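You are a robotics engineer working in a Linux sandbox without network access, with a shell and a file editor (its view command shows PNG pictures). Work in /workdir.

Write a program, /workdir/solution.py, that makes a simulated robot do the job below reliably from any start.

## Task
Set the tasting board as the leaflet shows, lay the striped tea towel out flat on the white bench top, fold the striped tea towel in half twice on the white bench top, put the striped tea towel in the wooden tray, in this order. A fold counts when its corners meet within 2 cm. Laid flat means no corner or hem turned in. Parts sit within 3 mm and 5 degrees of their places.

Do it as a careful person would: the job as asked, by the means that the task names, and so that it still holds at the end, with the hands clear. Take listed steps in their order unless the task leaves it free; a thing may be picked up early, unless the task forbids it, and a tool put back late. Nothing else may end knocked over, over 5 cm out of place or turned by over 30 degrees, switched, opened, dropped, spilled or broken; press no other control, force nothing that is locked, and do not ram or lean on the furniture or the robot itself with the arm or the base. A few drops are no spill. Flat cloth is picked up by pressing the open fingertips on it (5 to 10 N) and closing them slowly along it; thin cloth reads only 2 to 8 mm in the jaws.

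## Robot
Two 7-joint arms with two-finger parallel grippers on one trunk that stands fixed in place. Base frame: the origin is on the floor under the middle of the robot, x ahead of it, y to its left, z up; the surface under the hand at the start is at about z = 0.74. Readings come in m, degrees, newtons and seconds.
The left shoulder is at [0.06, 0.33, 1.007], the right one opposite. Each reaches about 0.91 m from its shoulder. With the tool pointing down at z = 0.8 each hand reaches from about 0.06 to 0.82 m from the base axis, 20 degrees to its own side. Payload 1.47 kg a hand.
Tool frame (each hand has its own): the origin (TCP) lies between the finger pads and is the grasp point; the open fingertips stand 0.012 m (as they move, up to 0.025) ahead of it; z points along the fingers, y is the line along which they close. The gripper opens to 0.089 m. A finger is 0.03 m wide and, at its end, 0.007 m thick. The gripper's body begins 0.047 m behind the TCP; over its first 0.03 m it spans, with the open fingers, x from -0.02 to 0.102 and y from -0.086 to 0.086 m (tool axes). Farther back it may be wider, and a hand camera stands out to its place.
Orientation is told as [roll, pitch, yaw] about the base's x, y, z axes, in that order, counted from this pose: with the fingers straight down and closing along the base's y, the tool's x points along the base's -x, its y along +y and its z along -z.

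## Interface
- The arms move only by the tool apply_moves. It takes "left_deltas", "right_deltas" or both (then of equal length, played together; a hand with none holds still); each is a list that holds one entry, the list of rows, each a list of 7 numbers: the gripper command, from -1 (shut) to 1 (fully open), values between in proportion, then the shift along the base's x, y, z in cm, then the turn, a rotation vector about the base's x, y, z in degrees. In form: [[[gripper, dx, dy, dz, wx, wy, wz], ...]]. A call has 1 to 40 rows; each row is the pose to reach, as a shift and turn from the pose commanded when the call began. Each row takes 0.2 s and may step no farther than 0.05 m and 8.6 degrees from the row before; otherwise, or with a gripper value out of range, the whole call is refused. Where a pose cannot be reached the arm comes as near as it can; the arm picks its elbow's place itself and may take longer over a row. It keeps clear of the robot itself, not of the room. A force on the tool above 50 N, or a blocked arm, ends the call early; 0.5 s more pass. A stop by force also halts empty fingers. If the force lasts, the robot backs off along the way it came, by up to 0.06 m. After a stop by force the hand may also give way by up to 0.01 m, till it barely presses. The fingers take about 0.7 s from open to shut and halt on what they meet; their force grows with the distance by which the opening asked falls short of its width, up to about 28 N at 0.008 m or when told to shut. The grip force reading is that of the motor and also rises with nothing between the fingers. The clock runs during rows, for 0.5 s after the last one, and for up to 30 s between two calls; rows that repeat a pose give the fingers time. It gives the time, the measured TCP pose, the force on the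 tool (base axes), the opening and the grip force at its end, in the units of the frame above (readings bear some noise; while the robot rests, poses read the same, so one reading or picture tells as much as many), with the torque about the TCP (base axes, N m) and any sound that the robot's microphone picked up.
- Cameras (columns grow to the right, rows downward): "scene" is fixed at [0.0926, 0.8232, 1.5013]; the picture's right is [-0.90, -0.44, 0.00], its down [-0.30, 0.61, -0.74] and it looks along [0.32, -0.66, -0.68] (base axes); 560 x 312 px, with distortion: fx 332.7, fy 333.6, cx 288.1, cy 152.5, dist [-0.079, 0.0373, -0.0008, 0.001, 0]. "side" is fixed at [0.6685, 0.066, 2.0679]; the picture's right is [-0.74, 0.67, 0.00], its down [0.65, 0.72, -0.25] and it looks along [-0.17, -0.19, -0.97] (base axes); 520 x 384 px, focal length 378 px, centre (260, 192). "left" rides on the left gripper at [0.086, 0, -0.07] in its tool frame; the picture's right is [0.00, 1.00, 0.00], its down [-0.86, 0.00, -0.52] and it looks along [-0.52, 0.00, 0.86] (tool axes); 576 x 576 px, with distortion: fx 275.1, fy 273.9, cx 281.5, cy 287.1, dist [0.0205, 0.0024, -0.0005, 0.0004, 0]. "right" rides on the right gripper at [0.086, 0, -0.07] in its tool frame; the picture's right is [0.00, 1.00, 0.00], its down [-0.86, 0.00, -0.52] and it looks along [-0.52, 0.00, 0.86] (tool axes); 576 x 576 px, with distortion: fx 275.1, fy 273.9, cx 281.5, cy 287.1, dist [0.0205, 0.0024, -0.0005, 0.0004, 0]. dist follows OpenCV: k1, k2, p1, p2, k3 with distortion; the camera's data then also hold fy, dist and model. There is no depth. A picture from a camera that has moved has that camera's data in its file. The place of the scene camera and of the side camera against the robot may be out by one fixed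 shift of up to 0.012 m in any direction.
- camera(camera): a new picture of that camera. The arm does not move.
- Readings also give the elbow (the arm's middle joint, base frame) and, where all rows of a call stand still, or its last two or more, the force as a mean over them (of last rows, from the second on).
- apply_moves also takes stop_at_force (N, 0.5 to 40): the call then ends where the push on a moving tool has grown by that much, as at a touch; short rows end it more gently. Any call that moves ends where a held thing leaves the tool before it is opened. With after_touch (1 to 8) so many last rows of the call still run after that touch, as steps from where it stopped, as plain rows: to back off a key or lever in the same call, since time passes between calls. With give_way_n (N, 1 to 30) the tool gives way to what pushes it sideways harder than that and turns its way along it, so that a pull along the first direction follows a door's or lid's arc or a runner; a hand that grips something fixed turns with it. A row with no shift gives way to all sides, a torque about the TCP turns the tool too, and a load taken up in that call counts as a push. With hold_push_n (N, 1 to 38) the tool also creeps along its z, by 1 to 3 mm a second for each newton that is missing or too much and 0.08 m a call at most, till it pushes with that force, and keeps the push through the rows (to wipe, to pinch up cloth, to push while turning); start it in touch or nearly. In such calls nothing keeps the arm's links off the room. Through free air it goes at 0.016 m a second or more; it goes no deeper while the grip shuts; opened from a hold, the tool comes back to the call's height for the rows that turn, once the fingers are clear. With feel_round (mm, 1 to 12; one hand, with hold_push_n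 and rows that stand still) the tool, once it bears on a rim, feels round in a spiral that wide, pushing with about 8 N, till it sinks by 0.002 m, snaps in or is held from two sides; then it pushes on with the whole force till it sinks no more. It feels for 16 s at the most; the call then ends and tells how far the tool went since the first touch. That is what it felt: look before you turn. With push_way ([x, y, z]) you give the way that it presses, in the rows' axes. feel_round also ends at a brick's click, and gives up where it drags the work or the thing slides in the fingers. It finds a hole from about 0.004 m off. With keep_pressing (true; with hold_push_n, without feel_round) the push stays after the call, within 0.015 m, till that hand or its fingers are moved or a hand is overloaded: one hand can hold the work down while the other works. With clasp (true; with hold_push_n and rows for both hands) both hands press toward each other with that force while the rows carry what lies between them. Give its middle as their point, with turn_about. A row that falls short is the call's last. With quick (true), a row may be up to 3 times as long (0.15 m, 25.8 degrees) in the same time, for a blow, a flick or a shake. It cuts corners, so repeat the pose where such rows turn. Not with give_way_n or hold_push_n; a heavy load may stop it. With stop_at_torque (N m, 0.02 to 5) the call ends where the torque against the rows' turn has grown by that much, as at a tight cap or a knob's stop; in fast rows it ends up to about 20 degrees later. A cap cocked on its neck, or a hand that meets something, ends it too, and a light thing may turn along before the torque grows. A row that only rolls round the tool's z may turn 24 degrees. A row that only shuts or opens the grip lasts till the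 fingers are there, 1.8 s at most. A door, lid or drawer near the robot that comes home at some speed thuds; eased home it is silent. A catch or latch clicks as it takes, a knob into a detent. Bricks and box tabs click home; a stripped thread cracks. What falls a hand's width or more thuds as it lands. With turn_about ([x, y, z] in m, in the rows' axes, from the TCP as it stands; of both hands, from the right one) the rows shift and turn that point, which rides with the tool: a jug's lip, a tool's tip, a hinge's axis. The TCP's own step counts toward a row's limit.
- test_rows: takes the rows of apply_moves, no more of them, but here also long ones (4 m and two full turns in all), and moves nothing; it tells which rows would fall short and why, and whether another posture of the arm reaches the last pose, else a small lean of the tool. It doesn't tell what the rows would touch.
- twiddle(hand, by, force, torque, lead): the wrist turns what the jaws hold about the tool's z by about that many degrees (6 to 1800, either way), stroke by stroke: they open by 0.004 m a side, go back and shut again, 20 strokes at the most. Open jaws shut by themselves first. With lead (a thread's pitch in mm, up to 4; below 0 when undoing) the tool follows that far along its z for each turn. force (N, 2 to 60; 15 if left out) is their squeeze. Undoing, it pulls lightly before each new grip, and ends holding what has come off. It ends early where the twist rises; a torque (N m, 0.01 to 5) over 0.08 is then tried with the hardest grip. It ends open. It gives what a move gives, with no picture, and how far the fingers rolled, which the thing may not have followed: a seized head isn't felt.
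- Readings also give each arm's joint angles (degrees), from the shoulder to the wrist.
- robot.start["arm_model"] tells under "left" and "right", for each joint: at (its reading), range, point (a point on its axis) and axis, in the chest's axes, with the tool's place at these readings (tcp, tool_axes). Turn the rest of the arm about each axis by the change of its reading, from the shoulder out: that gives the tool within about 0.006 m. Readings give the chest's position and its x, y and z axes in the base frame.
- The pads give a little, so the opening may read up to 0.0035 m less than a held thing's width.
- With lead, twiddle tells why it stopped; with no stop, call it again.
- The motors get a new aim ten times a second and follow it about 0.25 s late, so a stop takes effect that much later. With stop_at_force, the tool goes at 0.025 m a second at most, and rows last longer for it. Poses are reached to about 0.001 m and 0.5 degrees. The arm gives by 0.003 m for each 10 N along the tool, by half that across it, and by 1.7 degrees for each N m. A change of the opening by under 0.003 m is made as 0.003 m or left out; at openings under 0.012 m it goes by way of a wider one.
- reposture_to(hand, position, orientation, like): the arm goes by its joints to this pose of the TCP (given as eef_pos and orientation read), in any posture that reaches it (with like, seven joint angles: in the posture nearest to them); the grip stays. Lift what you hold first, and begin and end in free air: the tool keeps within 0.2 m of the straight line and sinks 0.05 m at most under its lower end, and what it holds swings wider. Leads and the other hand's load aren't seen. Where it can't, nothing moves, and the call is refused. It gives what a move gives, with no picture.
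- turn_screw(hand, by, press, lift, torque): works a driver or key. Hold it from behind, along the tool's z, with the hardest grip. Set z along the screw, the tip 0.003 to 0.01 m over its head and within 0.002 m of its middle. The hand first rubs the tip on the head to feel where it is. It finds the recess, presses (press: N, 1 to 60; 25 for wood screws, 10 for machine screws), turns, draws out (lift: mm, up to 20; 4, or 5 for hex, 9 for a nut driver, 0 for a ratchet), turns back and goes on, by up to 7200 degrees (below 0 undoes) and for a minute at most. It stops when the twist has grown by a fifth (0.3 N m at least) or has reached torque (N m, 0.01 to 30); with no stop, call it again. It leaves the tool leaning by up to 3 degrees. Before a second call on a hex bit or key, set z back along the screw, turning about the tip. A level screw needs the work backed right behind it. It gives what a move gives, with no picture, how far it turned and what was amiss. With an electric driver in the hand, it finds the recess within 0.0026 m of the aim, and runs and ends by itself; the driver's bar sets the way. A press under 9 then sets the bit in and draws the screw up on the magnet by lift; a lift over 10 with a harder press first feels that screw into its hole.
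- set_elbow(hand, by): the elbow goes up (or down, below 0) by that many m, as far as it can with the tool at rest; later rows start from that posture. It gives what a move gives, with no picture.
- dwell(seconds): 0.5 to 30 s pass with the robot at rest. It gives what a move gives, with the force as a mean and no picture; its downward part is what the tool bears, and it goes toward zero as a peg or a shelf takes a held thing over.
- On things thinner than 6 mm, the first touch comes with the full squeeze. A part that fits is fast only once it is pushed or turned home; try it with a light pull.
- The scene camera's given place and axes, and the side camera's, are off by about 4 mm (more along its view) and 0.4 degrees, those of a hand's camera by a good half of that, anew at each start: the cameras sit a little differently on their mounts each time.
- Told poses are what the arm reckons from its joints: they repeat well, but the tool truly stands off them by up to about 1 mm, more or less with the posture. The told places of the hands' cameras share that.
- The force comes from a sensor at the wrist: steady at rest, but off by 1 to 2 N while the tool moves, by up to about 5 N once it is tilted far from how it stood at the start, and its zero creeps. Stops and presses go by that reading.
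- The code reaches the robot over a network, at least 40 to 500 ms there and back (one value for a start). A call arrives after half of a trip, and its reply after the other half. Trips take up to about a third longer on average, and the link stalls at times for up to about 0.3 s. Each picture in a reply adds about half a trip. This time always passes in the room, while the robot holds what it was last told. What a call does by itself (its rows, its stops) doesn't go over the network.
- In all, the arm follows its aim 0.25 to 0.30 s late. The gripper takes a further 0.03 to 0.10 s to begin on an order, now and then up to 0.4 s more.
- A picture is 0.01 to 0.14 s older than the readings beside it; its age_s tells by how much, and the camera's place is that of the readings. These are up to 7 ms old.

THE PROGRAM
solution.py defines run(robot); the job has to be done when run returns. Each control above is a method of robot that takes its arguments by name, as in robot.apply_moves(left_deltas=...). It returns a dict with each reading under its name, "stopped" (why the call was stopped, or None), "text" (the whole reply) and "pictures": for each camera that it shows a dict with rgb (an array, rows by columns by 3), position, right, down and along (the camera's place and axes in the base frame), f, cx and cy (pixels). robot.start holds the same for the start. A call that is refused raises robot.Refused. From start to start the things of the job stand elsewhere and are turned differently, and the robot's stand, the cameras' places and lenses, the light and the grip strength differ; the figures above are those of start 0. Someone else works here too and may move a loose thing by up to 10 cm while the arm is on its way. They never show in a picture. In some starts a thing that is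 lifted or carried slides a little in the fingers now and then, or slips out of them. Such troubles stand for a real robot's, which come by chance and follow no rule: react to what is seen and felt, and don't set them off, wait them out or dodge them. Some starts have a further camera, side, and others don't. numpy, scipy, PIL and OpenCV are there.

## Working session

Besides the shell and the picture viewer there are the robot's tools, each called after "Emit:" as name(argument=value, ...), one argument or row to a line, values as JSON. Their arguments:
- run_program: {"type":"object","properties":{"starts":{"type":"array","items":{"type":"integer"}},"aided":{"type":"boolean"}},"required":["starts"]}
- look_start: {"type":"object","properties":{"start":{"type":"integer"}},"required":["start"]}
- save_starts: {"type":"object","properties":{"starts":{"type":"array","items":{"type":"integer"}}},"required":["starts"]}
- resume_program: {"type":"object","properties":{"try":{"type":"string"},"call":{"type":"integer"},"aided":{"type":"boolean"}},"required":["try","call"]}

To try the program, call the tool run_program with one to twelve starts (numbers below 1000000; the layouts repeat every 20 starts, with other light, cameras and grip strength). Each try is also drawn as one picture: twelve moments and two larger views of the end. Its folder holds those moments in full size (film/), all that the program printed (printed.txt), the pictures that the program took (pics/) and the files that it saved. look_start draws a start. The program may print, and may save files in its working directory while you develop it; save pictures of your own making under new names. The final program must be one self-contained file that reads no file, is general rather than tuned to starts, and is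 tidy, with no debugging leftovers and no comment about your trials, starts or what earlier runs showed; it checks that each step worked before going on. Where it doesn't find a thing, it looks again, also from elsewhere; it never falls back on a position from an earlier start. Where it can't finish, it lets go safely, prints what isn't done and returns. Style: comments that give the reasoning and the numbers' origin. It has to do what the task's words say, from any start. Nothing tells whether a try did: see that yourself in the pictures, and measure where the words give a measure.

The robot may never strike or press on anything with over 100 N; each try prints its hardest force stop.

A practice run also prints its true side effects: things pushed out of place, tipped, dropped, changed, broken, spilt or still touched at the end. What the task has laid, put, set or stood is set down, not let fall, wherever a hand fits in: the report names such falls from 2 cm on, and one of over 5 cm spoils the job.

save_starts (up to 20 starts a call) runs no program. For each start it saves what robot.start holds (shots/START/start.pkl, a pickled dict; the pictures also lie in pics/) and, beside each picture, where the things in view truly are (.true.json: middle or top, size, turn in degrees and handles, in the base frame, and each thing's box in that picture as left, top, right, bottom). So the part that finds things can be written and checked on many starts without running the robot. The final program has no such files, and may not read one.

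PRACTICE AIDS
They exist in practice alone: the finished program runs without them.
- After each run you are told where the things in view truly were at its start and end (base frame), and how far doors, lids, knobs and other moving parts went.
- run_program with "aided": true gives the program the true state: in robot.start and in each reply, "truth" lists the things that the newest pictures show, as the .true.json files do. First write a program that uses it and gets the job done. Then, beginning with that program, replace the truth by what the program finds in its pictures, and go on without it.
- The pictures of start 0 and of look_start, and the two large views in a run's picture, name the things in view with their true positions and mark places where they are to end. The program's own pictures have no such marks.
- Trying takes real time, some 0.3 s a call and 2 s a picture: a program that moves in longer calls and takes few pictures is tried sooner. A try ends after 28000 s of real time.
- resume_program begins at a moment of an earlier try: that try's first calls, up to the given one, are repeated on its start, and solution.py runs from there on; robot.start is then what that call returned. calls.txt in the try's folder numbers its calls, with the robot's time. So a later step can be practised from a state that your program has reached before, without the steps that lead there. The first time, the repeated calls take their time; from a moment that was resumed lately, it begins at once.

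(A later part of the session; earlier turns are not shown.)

```bash
cd /workdir; cat src/50_towel_see.py src/60_cloth.py
```

```text
# ---------------------------------------------------------------------------- seeing the towel

# The towel, measured lying flat: the stripes run along its length; each edge band is blue.
TOWEL_LENGTH, TOWEL_WIDTH = 0.395, 0.294
STRIPE_PERIOD, WHITE_STRIPE, EDGE_BANDS = 0.038, 0.0125, (0.026, 0.016)


class Tip:
    """A point that sticks out of the towel's outline.

    match is near 1 where the stripes round it are those of a corner lying open; side and
    hem are then the ways in which the long edge and the short one run from it.
    """

    def __init__(self, xy, inward, match, side=None, hem=None):
        self.xy, self.inward, self.match, self.side, self.hem = xy, inward, match, side, hem
        self.is_open = match > 0.75

    def ends_hem_at(self, xy, least):
        """Whether this corner's short hem runs to that place, and is at least so long."""
        return least < dist(self.xy, xy) < 0.31 and self.hem @ unit(xy - self.xy) > 0.9


class TowelView:
    """The towel's blue stripes and outline in a plan of the bench."""

    def __init__(self, plan):
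        self.plan = plan
        colour = plan.colour
        # Lit folds still have twice as much blue as red; the bluest shadows have 1.3 times.
        blue = (colour[..., 2] > 1.6 * colour[..., 0]) & (colour[..., 2] > 0.25) & plan.seen
        blue = plan.opened(blue, 0.003)
        blobs = plan.outlines(plan.closed(blue, 0.031))   # bridges the white stripes
        self.found = bool(blobs) and area_of(blobs[0]) > 0.002
        if self.found:
            self.outline = blobs[0]
            self.mask = plan.filled(self.outline)
            self.blue = blue & self.mask
            self.area = area_of(self.outline)
            self.centre = plan.xy[self.mask].mean(0)
            self.whole = plan.shows_all(self.outline)

    def rectangle(self):
        """The rectangle that most of the outline lies on; its yaw is that of its shorter side."""
        def block(p):
            return Block(p[:2], BENCH_Z, p[2:4], np.degrees(p[4]))

        first = Block.round_outline(self.outline, BENCH_Z)
        fit = least_squares(lambda p: block(p).beside(self.outline) / 0.0015,
                            [*first.xy, *(first.size - 0.002), np.radians(first.yaw)],
                            x_scale=0.002, loss="cauchy")
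        return block(fit.x)

    def gap_to(self, places):
        """How far each place is from the outline."""
        return np.linalg.norm(self.outline - np.asarray(places)[:, None], axis=2).min(1)

    def tips(self):
        """The outline's convex points, each tried against the pattern of a corner."""
        line, reach = self.outline, int(0.024 / self.plan.cell)
        chord = (np.roll(line, reach, 0) + np.roll(line, -reach, 0)) / 2
        jut = np.linalg.norm(chord - line, axis=1) * self.plan.sample(self.mask, chord)
        tips = []
        for i in np.argsort(-jut):
            if jut[i] < 0.0075:
                break
            if all(dist(line[i], t.xy) > 0.022 for t in tips):
                tips.append(self._as_corner(line[i], unit(chord[i] - line[i])))
        return tips

    def _as_corner(self, xy, inward):
        # A patch of 45 by 62 mm from the corner on takes in the edge band, the first white
        # stripe and part of the next blue one; a 10 mm margin round it has to be bare bench.
        u, v = (a.ravel() for a in np.meshgrid(np.arange(-0.0085, 0.045, 0.003),
                                               np.arange(-0.0085, 0.062, 0.003)))
        shifts = np.stack(np.meshgrid(*[np.arange(-0.004, 0.0041, 0.002)] * 2), -1).reshape(-1, 2)
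        best = Tip(xy, inward, 0.0)
        for band in EDGE_BANDS:
            inside = (u > 0) & (v > 0)
            stripe = inside & ((v < band) | ((v - band) % STRIPE_PERIOD > WHITE_STRIPE))
            parts = (stripe, inside & ~stripe, (u < 0) & (v > 0), v < 0)
            for side in (1, -1):
                for turn in np.arange(-28.0, 29.0, 4.0):
                    along = direction(heading(inward) - 45 * side + turn)
                    across = side * left_of(along)
                    patch = np.outer(u, along) + np.outer(v, across)
                    right = self.plan.sample(self.blue, xy + shifts[:, None] + patch) == stripe
                    score = np.prod([right[:, part].mean(1) for part in parts], axis=0)
                    k = np.argmax(score)
                    if score[k] > best.match:
                        best = Tip(xy + shifts[k], unit(along + across), score[k], along, across)
        return best if best.match > 0.5 else Tip(xy, inward, best.match)


# ---------------------------------------------------------------------------- holding cloth

TOUCH_Z = 0.7665      # the TCP's height with nearly shut fingertips on a layer of cloth
HANG_Z = 1.18         # the towel's length hangs free from here
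HOLDING = 0.0013      # empty jaws read less, a doubled layer 0.002 or more
PINCH_GAP = 0.048     # a narrower strip is too stiff to buckle up between the fingers
OTHER = {"left": "right", "right": "left"}
PARKED = {"left": Pose((0.33, 0.55), 1.02, 200), "right": Pose((0.36, -0.6), 1.02, 160)}
PARKED_JOINTS = [-40, -15, 0, 125, 0, 72, 0]   # the elbow straight above the line of the arm


class Slipped(Failed):
    """The cloth is not in every hand that should have it."""


class Line:
    """Two hands on a line, with their fingers closing across it.

    The heading points from the right hand to the left; flips: each hand's yaw against it.
    """

    def __init__(self, middle, heading, span, flips):
        self.middle, self.heading, self.span, self.flips = np.array(middle), heading, span, flips

    @classmethod
    def through(cls, poses, flips):
        left, right = poses["left"].xy, poses["right"].xy
        return cls((left + right) / 2, wrap(heading(left - right) - 90.0) + 90.0, dist(left, right), flips)

    def but(self, **changes):
        return Line(**{**vars(self), **changes})

    def holding(self, z):
        """Shut hands, leaned as little as reach and the room between them call for."""
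        way = direction(self.heading)
        for splay in range(0, 31, 5):
            poses = {}
            for hand, side in zip(HANDS, (1, -1)):
                xy = self.middle + side * self.span / 2 * way
                lean = splay * unit(0.7 * unit(xy - SHOULDER[hand]) - side * way)
                yaw = within_turn(hand, xy, self.heading + self.flips[hand])
                poses[hand] = in_reach(hand, Pose(xy, z, yaw, lean, 0.0))
            if room_between(*poses.values()) > 0.012:
                break
        return poses


def within_turn(hand, xy, yaw):
    """The nearest yaw that keeps the last joint (175 degrees each way) off its stops."""
    return np.clip(yaw, mid_yaw(hand, xy) - 162, mid_yaw(hand, xy) + 162)


class ClothHands:
    """Pinching, lifting and laying cloth."""

    def __init__(self, bench):
        self.bench, self.arms = bench, bench.arms

    @property
    def holders(self):
        return [h for h in HANDS if self.arms.pose[h].gap == 0.0 and self.arms.gap(h) >= HOLDING]

    def pinch_choices(self, hand, spot, yaws, gap=PINCH_GAP):
        """The poses that can pinch a spot, each with its cost; the best yaws come first.

        The hand may pitch, but not roll: that would lift one finger off the cloth.
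        """
        choices = []
        for rank, yaw in enumerate(yaws):
            for pitch in (0, 7, -7, 14, -14, 21, -21, 28, -28):
                pose = Pose(spot, TOUCH_Z + 0.0002 * abs(pitch), wind(hand, spot, yaw), pitch * direction(yaw), gap)
                if (pose.yaw == within_turn(hand, spot, pose.yaw) and spot[0] > self.bench.edge + 0.012
                        and NEAREST < stretch(hand, pose) < FARTHEST + 0.012
                        and self.bench.clearance(hand_points(pose)) > 0.003):
                    choices.append((abs(pitch) + 4 * rank, pose))
        return sorted(choices, key=lambda c: c[0])

    def plan(self, choices):
        """The cheapest poses that leave room between the hands; None if there are none."""
        both = [choices.get(h, [(0.0, self.arms.pose[h])])[:30] for h in HANDS]
        for _, left, right in sorted(((a + b, l, r) for a, l in both[0] for b, r in both[1]),
                                     key=lambda plan: plan[0]):
            if room_between(left, right) > 0.015:
                return {h: p for h, p in zip(HANDS, (left, right)) if h in choices}
        return None

    def approach(self, poses):
        """Each hand turns to its yaw while it is still well apart from the other one."""
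        goals = {**self.arms.pose, **poses}
        for hand in sorted(poses, reverse=True):
            away = 0.06 * unit(goals[hand].xy - goals[OTHER[hand]].xy)
            self.bench.travel({hand: poses[hand].but(xy=poses[hand].xy + away, z=0.9)})
        if not self.arms.move({h: [p.but(z=0.85), p.but(z=p.z + 0.012)] for h, p in poses.items()},
                              step=0.025, rest=1):
            raise Failed("a hand did not get to the cloth")

    def pinch(self, poses):
        self.approach(poses)
        self.gather(poses)

    def gather(self, poses, push=7):
        """Presses the open fingertips on the cloth and shuts them slowly along it."""
        for _ in range(3):
            # The fingers are only told a row at a time if the rows differ in place, too.
            shares = (1, 1, 1, 1, 0.85, 0.7, 0.55, 0.4, 0.25, 0, 0, 0)
            self.arms.play({h: [self.arms.pose[h].but(gap=poses[h].gap * share,
                                                      xy=self.arms.pose[h].xy + (0.0002 * (k % 2) * (k > 3), 0))
                                for k, share in enumerate(shares)] for h in poses}, hold_push_n=push)
            log('pinched',*[self.arms.gap(h) for h in poses])
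            poses = {h: p.but(gap=p.gap + 0.008) for h, p in poses.items() if h not in self.holders}
            if not poses:
                return
            self.arms.move({h: p.but(z=p.z + 0.012, gap=0.0) for h, p in poses.items()})
            self.arms.grip({h: p.gap for h, p in poses.items()})
        raise Slipped("the cloth could not be pinched")

    def follow(self, stations, step=0.03, rest=0, **options):
        """Takes the holding hands through these poses; raises Slipped if one is empty then."""
        self.arms.move({h: [s[h] for s in stations] for h in stations[0]}, step, 7.0, rest, **options)
        if any(h not in self.holders for h in stations[0]):
            log('SLIPPED',*[self.arms.gap(h) for h in stations[0]])
            raise Slipped("the cloth slipped from the fingers")

    def clear(self, poses):
        """These poses, each raised till the hand could open there without touching anything."""
        poses = dict(poses)
        for hand in poses:
            while self.bench.clearance(hand_points(poses[hand].but(gap=0.045))) < 0.006:
                poses[hand] = poses[hand].but(z=poses[hand].z + 0.005)
        return poses

    def raised(self, hands, by):
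        return {h: in_reach(h, self.arms.pose[h].but(z=self.arms.pose[h].z + by)) for h in hands}

    def release(self, hands, gap=0.045):
        self.arms.grip({h: gap for h in hands})
        self.arms.move(self.raised(hands, 0.04), step=0.02)

    def sliding_pose(self, hand, spots, shift):
        """Fingertips on the first of these spots from which they can go on freely; or None."""
        for xy in spots:
            ends = [in_reach(hand, Pose(at, TOUCH_Z, mid_yaw(hand, xy), gap=0.03)) for at in (xy, xy + shift)]
            pose = max(ends, key=lambda p: np.linalg.norm(p.lean))
            lowest = hand_points(pose)[:, 2].min()
            pose = pose.but(xy=xy - 0.02 * pose.axes[:2, 2], z=pose.z + BENCH_Z - lowest - 0.004)
            if all(self.bench.clearance(hand_points(pose) + (*(t * shift), 0.0)) > 0.008 for t in (0, 0.5, 1)):
                return pose
        return None

    def slide(self, poses, shift):
        """Presses the fingertips on flat cloth and draws it along the bench."""
        self.approach(poses)
        self.arms.play({h: [self.arms.pose[h].but(xy=self.arms.pose[h].xy + t * shift)
                            for t in (0, 0, 0, *np.linspace(0, 1, 10), 1)] for h in poses}, hold_push_n=4)
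        self.arms.move(self.raised(poses, 0.04), step=0.02)

    def park(self, hand):
        """Takes an empty hand out of the other one's way and view."""
        pose = self.arms.pose[hand]
        if dist(pose.xy, PARKED[hand].xy) > 0.01:
            away = 0.07 * unit(pose.xy - self.arms.pose[OTHER[hand]].xy)
            self.bench.travel({hand: pose.but(xy=pose.xy + away, z=max(pose.z, 0.92))})
            self.bench.travel({hand: PARKED[hand]})
        if self.arms.elbow_is_out(hand):
            self.arms.repose(hand, PARKED_JOINTS)
```

```bash
cd /workdir; cat src/70_towel.py
```

```text
# ---------------------------------------------------------------------------- laying the towel out

# A pinch raises a pleat. At a corner it is made this far in from the edge that it runs along
# and from the other one, so that both fingertips bear fully on the cloth.
FROM_ALONG, FROM_ACROSS = 0.028, 0.019

# The hand's yaw against the hands' line at which the cloth is not twisted, when they hold a
# diagonal and when they hold a short hem; at_corner: it has pinched a corner that lay open.
Grip = namedtuple("Grip", "flip hem_flip at_corner")


class TowelSpreader:
    def __init__(self, bench):
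        self.bench, self.arms, self.hands = bench, bench.arms, ClothHands(bench)
        # The towel has room only with its length along x, in the lane between tray and board.
        # Places on the bench count from the lane's near right corner.
        self.origin = np.array([bench.edge + 0.018, bench.tray.corners[:, 1].max()])
        width = bench.board.corners[:, 1].min() - self.origin[1]
        self.middle = min(width / 2, 0.185)
        self.lane = self.origin + (TOWEL_LENGTH / 2, self.middle)
        self.grips = {}   # of the hands that hold, in the order of taking hold

    def see(self, hand, middle, z=1.14, yaw=180):
        if self.arms.elbow_is_out(hand):
            self.hands.park(hand)
        pic = self.bench.look_at(hand, middle - 0.03 * direction(yaw), z, yaw)
        return TowelView(Plan(pic, BENCH_Z + 0.002, middle, 0.4))

    def look(self):
        """The whole towel from above, wherever it is."""
        self.bench.rise(HANDS)
        self.hands.park("left")
        middle, z, view = self.lane, 1.14, None
        for aside in ((-0.1, 0.25), (0.0, -0.3), (-0.15, 0.0), (0.0, 0.0)):
            seen = self.see("right", middle, z)
            view = seen if seen.found else view
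            if seen.found and seen.whole:
                break
            middle, z = seen.centre if seen.found else self.lane + aside, 1.17
        if view is None:
            raise Failed("the towel was not found")
        dlook(self,view)
        return view

    def spread_out(self):
        """Lays the towel flat, and gives the view that shows it so."""
        for _ in range(PAR.get('rounds',12)):
            view = self.look()
            faults = self.faults(view)
            log('faults',faults)
            if faults is not None and faults.max() < PAR.get('flat',0.009):
                return view
            if self.arms.reply['clock']>PAR['tmax']: break
            try:
                if not any(self.lay_from(*hem) for hem in self.short_hems(view, faults is not None)):
                    self.unfurl(view)
            except Failed as e:
                log('EXC',e)
            self.put_down()
        raise Failed("the towel does not lie flat")

    def faults(self, view):
        """How far the near corners, the far ones and the hems are drawn in; None if it isn't spread."""
        shape = view.rectangle()
        if view.area < 0.8 * TOWEL_LENGTH * TOWEL_WIDTH or abs(shape.axes[1, 0]) < 0.85:
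            return None
        short = np.maximum((TOWEL_WIDTH, TOWEL_LENGTH) - shape.size, 0.0)
        corners = shape.corners
        hems = view.gap_to(np.linspace(corners, np.roll(corners, 1, 0), 9)[1:-1].reshape(-1, 2))
        corners = view.gap_to(corners[np.argsort(corners[:, 0])])
        return np.array([corners[:2].max(), corners[2:].max(), hems.max(), *short])

    def short_hems(self, view, spread):
        """The hems that can be taken: left corner, right corner and the way the towel runs from them."""
        hems = []
        if spread:
            shape = view.rectangle()
            side = shape.axes[1] * np.sign(shape.axes[1, 0])
            corners = sorted(sorted(shape.corners, key=lambda c: c[0])[:2], key=lambda c: -c[1])
            for k, hem in enumerate((-left_of(side), left_of(side))):
                # A corner that is turned in is taken where the cloth now ends.
                tip = view.outline[np.argmin((view.outline - corners[k]) @ (side + hem))]
                corners[k] = corners[k] if dist(tip, corners[k]) < 0.006 else tip
            hems.append((*corners, side))
        tips = [t for t in view.tips() if t.is_open]
        return hems + [(a.xy, b.xy, unit(a.side + b.side)) for a in tips for b in tips
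                       if a.xy[1] > b.xy[1] and a.ends_hem_at(b.xy, 0.27) and b.ends_hem_at(a.xy, 0.27)]

    def lay_from(self, left, right, side):
        """Takes a hem by its corners and lays the towel out. False if they are out of reach."""
        way = left_of(side) * np.sign(left_of(side) @ (left - right))
        spots = {"left": left - FROM_ACROSS * way, "right": right + FROM_ACROSS * way}
        poses = self.hands.plan({h: self.hands.pinch_choices(h, xy + FROM_ALONG * side, [heading(way), heading(-way)])
                                 for h, xy in spots.items()})
        if poses:
            log('HEM'); dwhich(self,left,right)
            self.hands.pinch(poses)
            flips = {h: 180.0 * (abs(wrap(p.yaw - heading(way))) > 90) for h, p in poses.items()}
            self.lay_out(self.lift(Line.through(poses, flips)))
        return bool(poses)

    def unfurl(self, view):
        """Goes hand over hand from corner to corner, and lays the towel down from a short hem.

        What hangs lowest from any spot is a corner, and from a corner it is the opposite one.
        Held by that diagonal and laid down, the towel shows its other two corners.
        """
        self.take_first(view)
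        for count in range(4):
            if not self.trail(*self.grips):
                return
            line = self.draw_taut({h: g.flip for h, g in self.grips.items()})
            if line.span > 0.385:
                break
            older, newer = self.grips
            worse = newer if count == 0 and self.grips[older].at_corner else older
            self.hands.follow([line.but(middle=self.lane, span=min(line.span, 0.2)).holding(HANG_Z + 0.03)], 0.04)
            self.let_go(worse)
        else:
            return
        if self.lay_diagonal(line):
            flips = {h: g.hem_flip if PAR['turn'] else g.flip for h, g in self.grips.items()}
            line = self.draw_taut(flips)
            if line.span < 0.29:
                self.lay_out(line) if PAR['first']=='out' and self.grips['left'].at_corner else self.lay_away(line)

    def let_go(self, hand):
        self.hands.release([hand])
        del self.grips[hand]

    def take(self, hand, tip, toward, depth=0.022):
        """Pinches a tip, with the pleat pointing toward where the other hand is to hold.

        Of the two triangles that hang from a diagonal, the one beside a pleat curls up. The
        left one is wanted, so at a corner the left hand pleats along the long edge and the
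        right hand along the hem. False if the hand cannot get at the tip.
        """
        spot, turns = tip.xy + depth * tip.inward, (0, 20, -20, 40, -40)
        if tip.is_open:
            toward, across = (tip.side, tip.hem) if hand == "left" else (tip.hem, tip.side)
            spot, turns = tip.xy + FROM_ALONG * across + FROM_ACROSS * toward, (0, 10, -10)
        sense = 1 if hand == "right" else -1
        along = heading(sense * toward)
        hem = heading(sense * tip.hem) if tip.is_open else along
        first = along if abs(wrap(along - hem - 45)) < 90 else along + 180
        yaws = [first + flip + turn for flip in (0, 180) for turn in turns]
        poses = self.hands.plan({hand: self.hands.pinch_choices(hand, spot, yaws)})
        if poses:
            log('take',hand[0],round(100*tip.match),'yaw',round(poses[hand].yaw)); dwhich(self,tip.xy)
            self.hands.pinch(poses)
            flip = 180.0 * (abs(wrap(poses[hand].yaw - along)) > 90)
            # With its camera toward the chest, the hand would have no room at the bench's edge.
            hem_flip = max(wrap(along + flip - hem - 45) + 45, -30.0)
            self.grips[hand] = Grip(flip, hem_flip, tip.is_open)
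        return bool(poses)

    def take_first(self, view):
        """Takes the likeliest corner, with the left hand if it reaches: that one is to keep it."""
        self.grips = {}
        tips = sorted(view.tips(), key=lambda t: -t.match - t.is_open - 1.5 * dist(t.xy, view.centre))
        for tip in tips + [Tip(view.centre, direction(0), 0.0)]:
            for hand in HANDS:
                if self.hands.pinch_choices(hand, tip.xy + 0.02 * tip.inward, range(0, 360, 30)):
                    self.hands.park(OTHER[hand])
                    # Of a heap, the fingers should get no more than the outermost fold.
                    if self.take(hand, tip, tip.inward, depth=0.012):
                        return
        raise Failed("the hands cannot get at the towel")

    def trail(self, hand):
        """Hangs the towel from this hand and draws it out; True once the other hand has its end."""
        # The longest free stretch of the bench runs from behind the tray to before the board.
        start, end = self.origin + {"left": [(0.28, 0.12), (0.03, 0.48)], "right": [(0.11, 0.29), (0.42, -0.04)]}[hand]
        pose, other = self.arms.pose[hand], OTHER[hand]
        stations = [{hand: in_reach(hand, pose.but(z=max(pose.z, 0.95)))}]
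        for t, z in ((0.0, 1.27), (0.12, 1.21), (0.85, 0.9), (1.0, 0.83)):
            xy = start + t * (end - start)
            stations.append({hand: in_reach(hand, Pose(xy, z, within_turn(hand, xy, 125.0 + self.grips[hand].flip), gap=0.0))})
        self.hands.park(other)
        self.hands.follow(stations[:2], step=0.04, rest=4)
        self.hands.follow(stations[2:], step=0.04)
        view = self.see(other, start + 0.2 * (end - start))
        log('trail',hand[0]); dlook(self,view)
        tips = [t for t in view.tips() if dist(t.xy, end) > 0.14] if view.found else []
        tips.sort(key=lambda t: -dist(t.xy, end) - 0.05 * t.match)
        return any(self.take(other, tip, end - tip.xy) for tip in tips[:3])

    def lift(self, line):
        """Lifts the towel with both hands till it hangs free over the lane. Gives their line."""
        held = line.but(middle=self.origin + (0.1, self.middle), heading=90.0, span=max(line.span, 0.18))
        halfway = line.but(middle=(line.middle + held.middle) / 2, heading=(line.heading + 90.0) / 2)
        self.hands.follow([self.hands.raised(HANDS, 0.04)], step=0.02)
        self.hands.follow([halfway.holding(1.03), held.holding(HANG_Z)], step=0.035, rest=2)
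        return held

    def draw_taut(self, flips):
        """Lifts the towel and parts the hands till they feel it pull. Gives their line."""
        line = Line.through(self.arms.pose, flips)
        line = self.lift(line.but(span=line.span - 0.01))
        self.hands.follow([line.but(span=0.49).holding(HANG_Z)], step=0.003, stop_at_force=2.5)
        log('span',Line.through(self.arms.pose,flips).span,*[h[0]+str(int(flips[h]))+'uc'[int(g.at_corner)] for h,g in self.grips.items()])
        return line.but(span=Line.through(self.arms.pose, flips).span - 0.003)

    def lay(self, line, y, track):
        """Lays the hanging towel down. track: the hands' x in the lane and height over the bench."""
        stations = [self.hands.clear(line.but(middle=self.origin + (x, y)).holding(TOUCH_Z + up)) for x, up in track]
        self.hands.follow(stations[:1], step=0.03, rest=4)
        self.hands.follow(stations[1:])

    def lay_diagonal(self, line):
        """Lays down the two triangles, 0.235 deep, that hang from a diagonal.

        True once the right hand has the tip of the left one; else both hands have let go.
        """
        # The right hand stops above the tray, so that the left tip stays clear of the board.
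        self.lay(line, 0.16, [(0.33, 0.26), (0.25, 0.2), (0.06, 0.035)])
        self.let_go("right")
        view = self.see("right", self.origin + (0.2, 0.17))
        dlook(self,view)
        held = self.arms.pose["left"].xy
        for tip in view.tips() if view.found else []:
            tip.is_open = tip.match > 0.6 and tip.ends_hem_at(held, 0.22)
            if tip.is_open and self.take("right", tip, tip.hem):
                return True
        self.arms.move(self.hands.clear({"left": in_reach("left", self.arms.pose["left"].but(z=TOUCH_Z + 0.01))}))
        self.let_go("left")
        return False

    def lay_away(self, line):
        """Draws the free hem up over the bench's edge, which smooths it; it stays within reach."""
        start = max(-0.045, 0.19 - self.origin[0])
        self.lay(line, self.middle - 0.015, [(start, 0.415), (start, 0.345), (0.108, 0.255), (0.338, 0.035), (0.378, 0.008)])
        self.hands.release(HANDS, 0.03)

    def lay_out(self, line):
        """Lays the towel down from a short hem, the free hem first and at the far end.

        Let go on the bench, the held hem would stay pleated. So it is let go beyond the
        bench's edge, where it falls straight, and the towel is then drawn back on.
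        """
        self.lay(line, self.middle, [(0.43, 0.385), (0.32, 0.325), (0.03, 0.04), (-0.035, 0.02)])
        self.hands.release(HANDS)
        self.draw_on(self.look())

    def draw_on(self, view):
        """Draws the towel by its far hem till all of it lies on the bench."""
        shape = view.rectangle()
        far = sorted(sorted(shape.corners, key=lambda c: -c[0])[:2], key=lambda c: -c[1])
        shift = np.array([self.origin[0] + TOWEL_LENGTH + 0.002 - np.mean(far, 0)[0], 0.0])
        insets = np.arange(0.045, 0.2, 0.015)
        poses = {h: self.hands.sliding_pose(h, corner + np.outer(insets, unit(shape.xy - corner)), shift)
                 for h, corner in zip(HANDS, far)}
        if not all(poses.values()) or room_between(*poses.values()) < 0.015:
            poses = {"right": self.hands.sliding_pose("right", np.mean(far, 0) - np.outer(insets - 0.02, (1, 0)), shift)}
        log('slide',shift[0],len(poses))
        if all(poses.values()):
            self.hands.slide(poses, shift)

    def put_down(self):
        """Lowers what the hands still hold over the lane and lets go."""
        holders = self.hands.holders
        if len(holders) == 2:
            self.arms.grip({holders.pop(): 0.045})
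        for hand in holders:
            self.bench.rise([OTHER[hand]])
            self.hands.park(OTHER[hand])
            pose = self.arms.pose[hand]
            xy = np.clip(pose.xy, self.lane - (0.1, 0.05), self.lane + (0.1, 0.05))
            self.arms.move({hand: [in_reach(hand, Pose(xy, z, within_turn(hand, xy, pose.yaw), gap=0.0))
                                   for z in (max(pose.z, 0.87), 0.79)]}, step=0.03)
            self.hands.release([hand])
```

```bash
cd /workdir; cat src/80_fold.py; cat dev/f2.py dev/dbg.py dev/draw.py dev/tl.sh dev/ts.sh dev/vw.py
```

```text
# ---------------------------------------------------------------------------- folding the towel

class TowelFolder:
    def __init__(self, spreader):
        self.spreader, self.bench = spreader, spreader.bench
        self.arms, self.hands = spreader.arms, spreader.hands

    def measure_flat(self, middle):
        """The flat towel's corners, from three sides; that also tells the right camera's mount."""
        self.arms.mount["right"] = np.zeros(6)
        views = []
        for yaw, z in ((90, 1.13), (180, 1.08), (270, 1.13)):
            view = self.spreader.see("right", middle, z, yaw)
            corners = view.rectangle().corners
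            views.append((view.plan.pic, np.array(sorted(corners, key=lambda c: heading(c - middle)))))
            log('view',view.whole,view.rectangle().size)
        self.arms.mount["right"], corners = fit_mount(views, BENCH_Z + 0.002)
        log('mount',self.arms.mount['right']); dcorners(self,corners)
        return corners

    def plan_line(self, line, gap):
        way = direction(line.heading)
        spots = dict(zip(HANDS, (line.middle + line.span / 2 * way, line.middle - line.span / 2 * way)))
        poses = self.hands.plan({h: self.hands.pinch_choices(h, xy, [line.heading + line.flips[h]], gap)
                                 for h, xy in spots.items()})
        if not poses:
            raise Failed("the towel's middle is out of reach")
        return poses

    def lay_folded(self, holding, end, way, length, drag, floor=BENCH_Z):
        """Lays down what hangs by its fold, drawing it this way till the hands are at the end."""
        low = TOUCH_Z + floor - BENCH_Z + PAR['low']
        track = ((length + drag + 0.03, length), (length + drag - 0.03, length - 0.045), (0.035, 0.03), (0.0, 0.0))
        stations = [holding(end - back * way, low + up) for back, up in track]
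        self.hands.follow(stations[:1], step=0.025, rest=4); dhang(self)
        self.hands.follow(stations[1:], step=0.02); dhang(self)
        self.hands.release(list(stations[0]), PAR['open'])

    def fold_first(self, corners):
        """Pinches both long edges at their middles and lifts: the halves fall together."""
        near_right, far_right, far_left, near_left = corners
        left, right = (near_left + far_left) / 2, (near_right + far_right) / 2
        line = Line((left + right) / 2, heading(left - right), dist(left, right) - 2 * FROM_ACROSS, dict.fromkeys(HANDS, 0.0))
        self.hands.pinch(self.plan_line(line, PAR['gap1']))
        self.hands.follow([line.holding(0.82), line.holding(0.985)], step=0.025, rest=1)
        line = line.but(heading=150.0)
        way = direction(line.heading + 90.0)
        self.lay_folded(lambda xy, z: line.but(middle=xy).holding(z), self.spreader.origin + (0.18, 0.21) + 0.085 * way, way, 0.197, 0.0)

    def fold_second(self, shape):
        along = shape.axes[0] * np.sign(shape.axes[0, 0])
        middle = shape.xy + PAR['off2'] * left_of(along)
        line = Line(middle, heading(along), shape.size[0] - 2 * FROM_ACROSS, {"left": 180.0, "right": 0.0})
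        poses = self.plan_line(line, PAR['gap2'])
        self.hands.approach(poses)
        self.arms.move({"left": poses["left"].but(z=0.81)})
        self.hands.gather({"right": poses["right"]}, PAR['push2']); dhang(self)
        self.hands.follow([{"right": poses["right"].but(z=TOUCH_Z + PAR['up'], gap=0.0)}], step=0.01, rest=1); dhang(self); snap(self.arms,'ridge',('left',))
        left = poses["left"].but(gap=PAR['gapl'])
        self.arms.move({"left": left.but(z=left.z + 0.008)}, step=0.015, rest=1)
        if PAR['lmode']=='press':
            self.hands.gather({"left": left}, PAR['push2'])
        else:
            self.arms.play({"left": [left.but(gap=left.gap * s, z=left.z + 0.003, xy=left.xy + (0.0002 * (k % 2), 0)) for k, s in enumerate((1, 0.85, 0.7, 0.55, 0.4, 0.25, 0, 0, 0))]})
            log('shut',self.arms.gap('left'))
        dhang(self); snap(self.arms,'held',HANDS)
        self.hands.follow([line.holding(0.82), line.holding(0.935)], step=0.02, rest=1)
        way = direction(-30)
        self.lay_folded(lambda xy, z: line.but(middle=xy, heading=60.0).holding(z), self.spreader.origin + (0.19, 0.2) + 0.065 * way, way, 0.147, 0.0)
        return way

    def carry(self, shape, way):
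        """Takes the folded towel by its spine, which lies this way, and draws it into the tray."""
        out = shape.axes[0] * np.sign(shape.axes[0] @ way)
        spine = shape.xy + shape.size[0] / 2 * out
        gap, inside = PAR['gap3'], PAR['inside']
        yaw = heading(out) - 90.0
        pose = self.hands.plan({"right": self.hands.pinch_choices("right", spine + (gap / 2 - inside) * out, [yaw], gap)})["right"]
        # The outer fingertip is on the bench, the inner one on four layers.
        pose = pose.but(lean=pose.lean - PAR['roll'] * out)
        self.hands.approach({"right": pose.but(z=pose.z + 0.002)}); snap(self.arms,'over')
        p = self.arms.pose["right"]
        shares = (1, 1, 1, 1, 1, 0.88, 0.76, 0.64, 0.52, 0.4, 0.25, 0, 0, 0)
        self.arms.play({"right": [p.but(gap=gap * s, xy=p.xy - (1 - s) * gap / 2 * out + (0.0002 * (k % 2) * (k > 3), 0)) for k, s in enumerate(shares)]}, hold_push_n=PAR['push3'])
        log('pinched',self.arms.gap('right')); snap(self.arms,'spine'); dhang(self)
        pose = self.arms.pose["right"].but(lean=(0, 0))
        tray = self.bench.tray
        across = tray.axes[0] * -np.sign(tray.axes[0, 1])
        yaw = pose.yaw + wrap(heading(across) - heading(out))
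        end = tray.xy + 0.04 * across
        at = lambda back, z, lean=0: {"right": Pose(end - back * across, z, yaw, -lean * across, 0.0)}
        z = TOUCH_Z + PAR['high']
        self.hands.follow([{"right": pose.but(xy=pose.xy + 0.01 * out, z=z)}, at(0.19, z)], step=0.02); dhang(self); snap(self.arms,'carry')
        self.hands.follow([at(0.06, z, PAR['lean']/2), at(0.0, TOUCH_Z + 0.018, PAR['lean'])], step=0.02); dhang(self)
        self.hands.release(["right"], 0.03)
def run(robot):
    S=Spy(robot); A=Arms(S); B=Bench(A)
    rng=np.random.default_rng(int(1e4*(A.pose['left'].xy.sum()+A.pose['right'].z))+2); ch=lambda *a:a[rng.integers(len(a))]
    PAR.update(rounds=12,tmax=700,flat=0.011,first=ch('out','away'),turn=ch(1,1,0),gap1=0.05,gap2=0.058,off2=0.0058,push2=7,up=ch(0.03,0.05),gapl=ch(0.058,0.07),lmode=ch('press','shut'),low=0.007,open=0.035,gap3=0.07,inside=ch(0.035,0.05),roll=ch(0,6),push3=5,high=ch(0.06,0.08),lean=ch(0,25))
    try:
        B.survey(); BoardSetter(B).run(); save_bench(B)
        W=TowelSpreader(B); log('TOWEL call',S.n,'origin',W.origin); log('LOOK',*[f'{k}={PAR[k]}' for k in ('first','turn')])
        F=TowelFolder(W)
        v=W.spread_out(); log('FLAT',A.reply['clock'],*[f'{k}={PAR[k]}' for k in ('up','gapl','lmode','inside','roll','high','lean')])
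        F.fold_first(F.measure_flat(v.centre))
        v=W.look(); report(W,v,'f1')
        way=F.fold_second(v.rectangle())
        v=W.look(); report(W,v,'f2')
        F.carry(v.rectangle(),way)
        v=W.see('right',B.tray.xy,1.05); dlook(W,v); report(W,v,'tray')
    except Exception as e:
        import traceback; log(traceback.format_exc())

# ---------------- development only ----------------
import time as _time, pickle as _pickle
_T0=_time.time(); _LOG=[]; _N=[0]
def log(*a):
    with open('log.txt','a') as f: f.write(' '.join(np.array2string(x,precision=4,suppress_small=True) if isinstance(x,np.ndarray) else (f'{x:.4g}' if isinstance(x,float) else str(x)) for x in a)+'\n')
def truth(r,name): return [t for t in (r.get('truth') or []) if t['name']==name]
class Spy:
    def __init__(s,robot):
        s.r=robot; s.start=robot.start; s.Refused=robot.Refused; s.n=0; s.truth=robot.start.get('truth')
        if 'left_eef_pos' not in s.start: s.start={**s.start,**s.dwell(seconds=0.5)}
    def __getattr__(s,name):
        f=getattr(s.r,name)
        def g(**kw):
            r=f(**kw); s.n+=1
            if r.get('truth'): s.truth=r['truth']
            if name=='camera':
                c=kw['camera']; p=r['pictures'][c]
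                _pickle.dump({'pic':{k:v for k,v in p.items() if k!='rgb'},'truth':r.get('truth'),'r':{k:v for k,v in r.items() if k not in('pictures','truth','text')}},open(f'c{s.n:03d}_{c}.pkl','wb'))
                log(f'  #{s.n} camera {c}')
            elif name=='test_rows':
                if 'fall short' in r['text']: log(f'  #{s.n} test',r['text'][:260])
            else:
                hs=[h for h in HANDS if h+'_deltas' in kw] or ([kw['hand']] if 'hand' in kw else [])
                extra=[l for l in r['text'].split('\n') if not l.startswith(('clock','left_','right_','chest','left joints','right joints'))]
                o={k:v for k,v in kw.items() if 'deltas' not in k}
                t=truth(r,'striped tea towel')
                log(f"  #{s.n} {r['clock']:.1f}s/{_time.time()-_T0:.0f} {name[:5]}",o or '',*[f"{h[0]} n{len(kw.get(h+'_deltas',[[]])[0])} {r[h+'_eef_pos']} {r[h+'_orientation']} F{r.get(h+'_mean force') or r[h+'_force']} g{r[h+'_finger_gap']}/{r[h+'_gripper_force']} J{[int(j) for j in r[h+'_joint angles']]}" for h in hs],*[e[:230] for e in extra], ('\n        T '+str(t[0]['own_corners'])+' '+str(t[0]['lies_open'])+' '+str(t[0]['top_z'])) if t and globals().get('LOGT') else '')
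            return r
        return g
TN={'brewing cup':'brewing cup','lid':'china lid','bowl':'tasting bowl'}
def near(A,kind,xy):
    T=[t for t in A.robot.truth or [] if t['name']==TN[kind.name]]
    if T:
        t=min(T,key=lambda t:dist(t['centre'][:2],xy)); log('      true',np.array(t['centre'][:2])-xy,'foot',t['foot_top_z'][0],'tilt',t['tilt'])
def tlog(S):
    for t in S.truth or []:
        if t['name'] in('tasting board','brewing cup','china lid','tasting bowl'): log('   true',t['name'],t['centre'],t.get('yaw'),t.get('tilt'),t.get('foot_top_z'))
def draw_view(V,tips=(),C=None,extra=(),txt=''):
    P=V.plan; o=np.clip(P.colour*190,0,255).astype(np.uint8)[...,::-1].copy(); o[~P.seen]//=2
    o=np.ascontiguousarray(o[::-1,::-1]); H,W=o.shape[:2]
    px=lambda q:(int(W-1-(q[1]-P.low[1])/P.cell),int(H-1-(q[0]-P.low[0])/P.cell))
    for t in tips:
        cv2.line(o,px(t.xy),px(t.xy+0.015*t.inward),(0,255,0),2); cv2.putText(o,f'{100*t.match:.0f}',px(t.xy-0.022*t.inward+[-.006,.012]),0,0.6,(0,110,0) if not t.is_open else (200,0,200),2)
    if C is not None:
        for k,c in enumerate(C): cv2.circle(o,px(c),4,(0,0,255),-1); cv2.putText(o,str(k),px(c),0,0.7,(0,0,255),2)
    for q in extra: cv2.circle(o,px(q),10,(255,255,255),2)
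    o=o[130:-130,70:-70].copy(); cv2.putText(o,txt,(3,o.shape[0]-8),0,0.8,(0,0,255),2)
    return o
def tw(W):
    t=truth({'truth':W.arms.robot.truth},'striped tea towel'); return t[0] if t else None
def tsum(W):
    t=tw(W)
    if not t: return ''
    C=np.array(t['own_corners']); S=[dist(C[i,:2],C[j,:2]) for i,j in ((0,1),(2,3),(1,2),(3,0),(0,2),(1,3))]
    return f"open {t['lies_open']} top {t['top_z']} d{[int(round(1e3*x)) for x in S]} z{[int(round(1e3*z-740)) for z in C[:,2]]}".replace(', ',' ')
_K=[0]
def dlook(W,V):
    if not V.found: return log("LOOK nothing")
    _K[0]+=1; t=tw(W)
    cv2.imwrite(f'o{_K[0]:02d}.jpg',draw_view(V,V.tips() if V.found and V.area<0.1 else (),t and t['own_corners'],txt=str(t and t['lies_open'])))
    log('LOOK',_K[0],'call',W.arms.robot.n,tsum(W),'area',V.area,'' if V.whole else 'NOT WHOLE')
def dwhich(W,*spots):
    t=tw(W)
    if t:
        C=np.array(t['own_corners'])[:,:2]
        log('   is',*[f'c{np.argmin(np.linalg.norm(C-s,axis=1))}@{1e3*np.linalg.norm(C-s,axis=1).min():.0f}' for s in spots])
def dcorners(W,corners):
    t=tw(W)
    if t:
        C=np.array(t['own_corners'])[:,:2]
        log('   corner errors',*[tuple(int(round(1e3*v)) for v in c-C[np.argmin(np.linalg.norm(C-c,axis=1))]) for c in corners])
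def dhang(W):
    t=tw(W)
    if t:
        C=np.array(t['own_corners']); m=C.mean(0)
        log('   corners',np.round(m,3),*[str(tuple(int(round(1e3*v)) for v in c-m)).replace(' ','') for c in C])
def save_bench(B):
    _pickle.dump((B.tray.__dict__,B.board.__dict__,B.edge,[b.__dict__ for b in B.leaflet],[(p.kind.name,p.xy,p.foot_z) for p in B.parts],B.arms.mount),open('bench.pkl','wb'))
def load_bench(B,data):
    import base64
    tray,board,B.edge,leaf,parts,B.arms.mount=_pickle.loads(base64.b64decode(data))
    blk=lambda d:Block(d['xy'],d['top'],d['size'],d['yaw'],d['radius'])
    B.tray,B.board,B.leaflet=blk(tray),blk(board),[blk(d) for d in leaf]
    B.parts=[Part({k.name:k for k in (CUP,LID,BOWL)}[n],xy,z) for n,xy,z in parts]
PAR={}
def snap(A,name,hs=('right',)):
    for h in hs:
        p=A.picture(h); cv2.imwrite(f'z{name}{h[0]}.jpg',p['rgb'][200:480,130:440,::-1])
def report(W,v,name):
    t=tw(W); C=np.array(t['own_corners']) if t else np.zeros((4,3))
    D=lambda i,j:int(round(1e3*dist(C[i],C[j])))
    log('RES',name,'pairs',D(0,3),D(1,2),'all',max(D(i,j) for i in range(4) for j in range(4)),'fit',np.round(1e3*v.rectangle().size),'box',np.round(1e3*Block.round_outline(v.outline,0).size)); dhang(W)
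#!/bin/bash
# towel-stage digest
case $1 in *_start*) G=/workdir/runs/$1;; *) G="/workdir/runs/$1*";; esac
for r in $G; do echo "--- $(basename $r)"; python3 - "$r/log.txt" <<'P'
import sys,re
t=open(sys.argv[1]).read()
t=t[t.find('TOWEL'):] if 'TOWEL' in t else t[-600:]
t=re.sub(r'\n \[',' [',t); t=re.sub(r'\[ +','[',t); t=re.sub(r' +\]',']',t)
out=''
if 'Traceback' in t:
    k=t.find('Traceback'); tb=t[k:].strip().split('\n'); t=t[:k]+'\nLOOK!! '+' | '.join(x.strip() for x in tb[-4:] if '~~' not in x and '^^' not in x)
for l in t.split('\n'):
    if l.startswith('  #'):
        if re.search('passed its limit|out of reach|blocked|fall short',l): out+='\n     !!'+re.sub(r'J\[.*?\]|stops so far.*? N|\(the readings.*','',l)[:250]+'\n    '
    elif l and not l.startswith('        T') and l!='faults None': out+=('\n' if l.startswith('LOOK') else ' ')+re.sub(' +',' ',l.strip())[:260]
print(out.strip())
P
done
#!/bin/bash
# very short digest
for r in $(ls -d /workdir/runs/$1_* | sed 's/.*start//' | sort -n); do /workdir/dev/tl.sh $1_start$r | sed -e 's/ top [0-9.]* / /; s/ area [0-9.]*//; s/call [0-9]* //; s/pinched/p/g; s/ d\[.*\] z\[[^]]*\]//; s/LOOK //; s/open //; s/ yaw [-0-9]*//g; s/NOT WHOLE/NW/; s/take //; s/trail/tr/g; s/ is / /; s/p 0.00/p/g; s/span 0./S/; s/ 125 0//; s/faults/F/; s/TOWEL origin.*//; s/^--- [0-9]*_start/#/' | cut -c1-${2:-90} | paste -sd'|' | cut -c1-${3:-900}; done
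#!/usr/bin/env python3
"""vw.py RUN cols scale names... -> v/a.jpg"""
import cv2,sys,glob,os,re
sys.path.insert(0,'/workdir/dev')
from mont import mont
runs=[]
for a in sys.argv[1].split(','):
    runs+=sorted(glob.glob('/workdir/runs/'+a+('' if '_start' in a else '_*')),key=lambda r:int(re.findall(r'start(\d+)',r)[0]))
cols=int(sys.argv[2]); sc=float(sys.argv[3])
ims=[]
for run in runs:
  for n in sys.argv[4:]:
    for f in sorted(glob.glob(run+'/'+n+'.png')+glob.glob(run+'/'+n+'.jpg')):
        im=cv2.resize(cv2.imread(f),None,fx=sc,fy=sc,interpolation=cv2.INTER_AREA if sc<1 else cv2.INTER_CUBIC)
        cv2.putText(im,re.findall(r'start(\d+)',run)[0]+' '+os.path.basename(f)[:-4],(3,14),0,0.5,(0,0,255),1); ims.append(im)
cv2.imwrite(os.environ.get('O','/workdir/v/a.jpg'),mont(ims,cols),[1,88])
```

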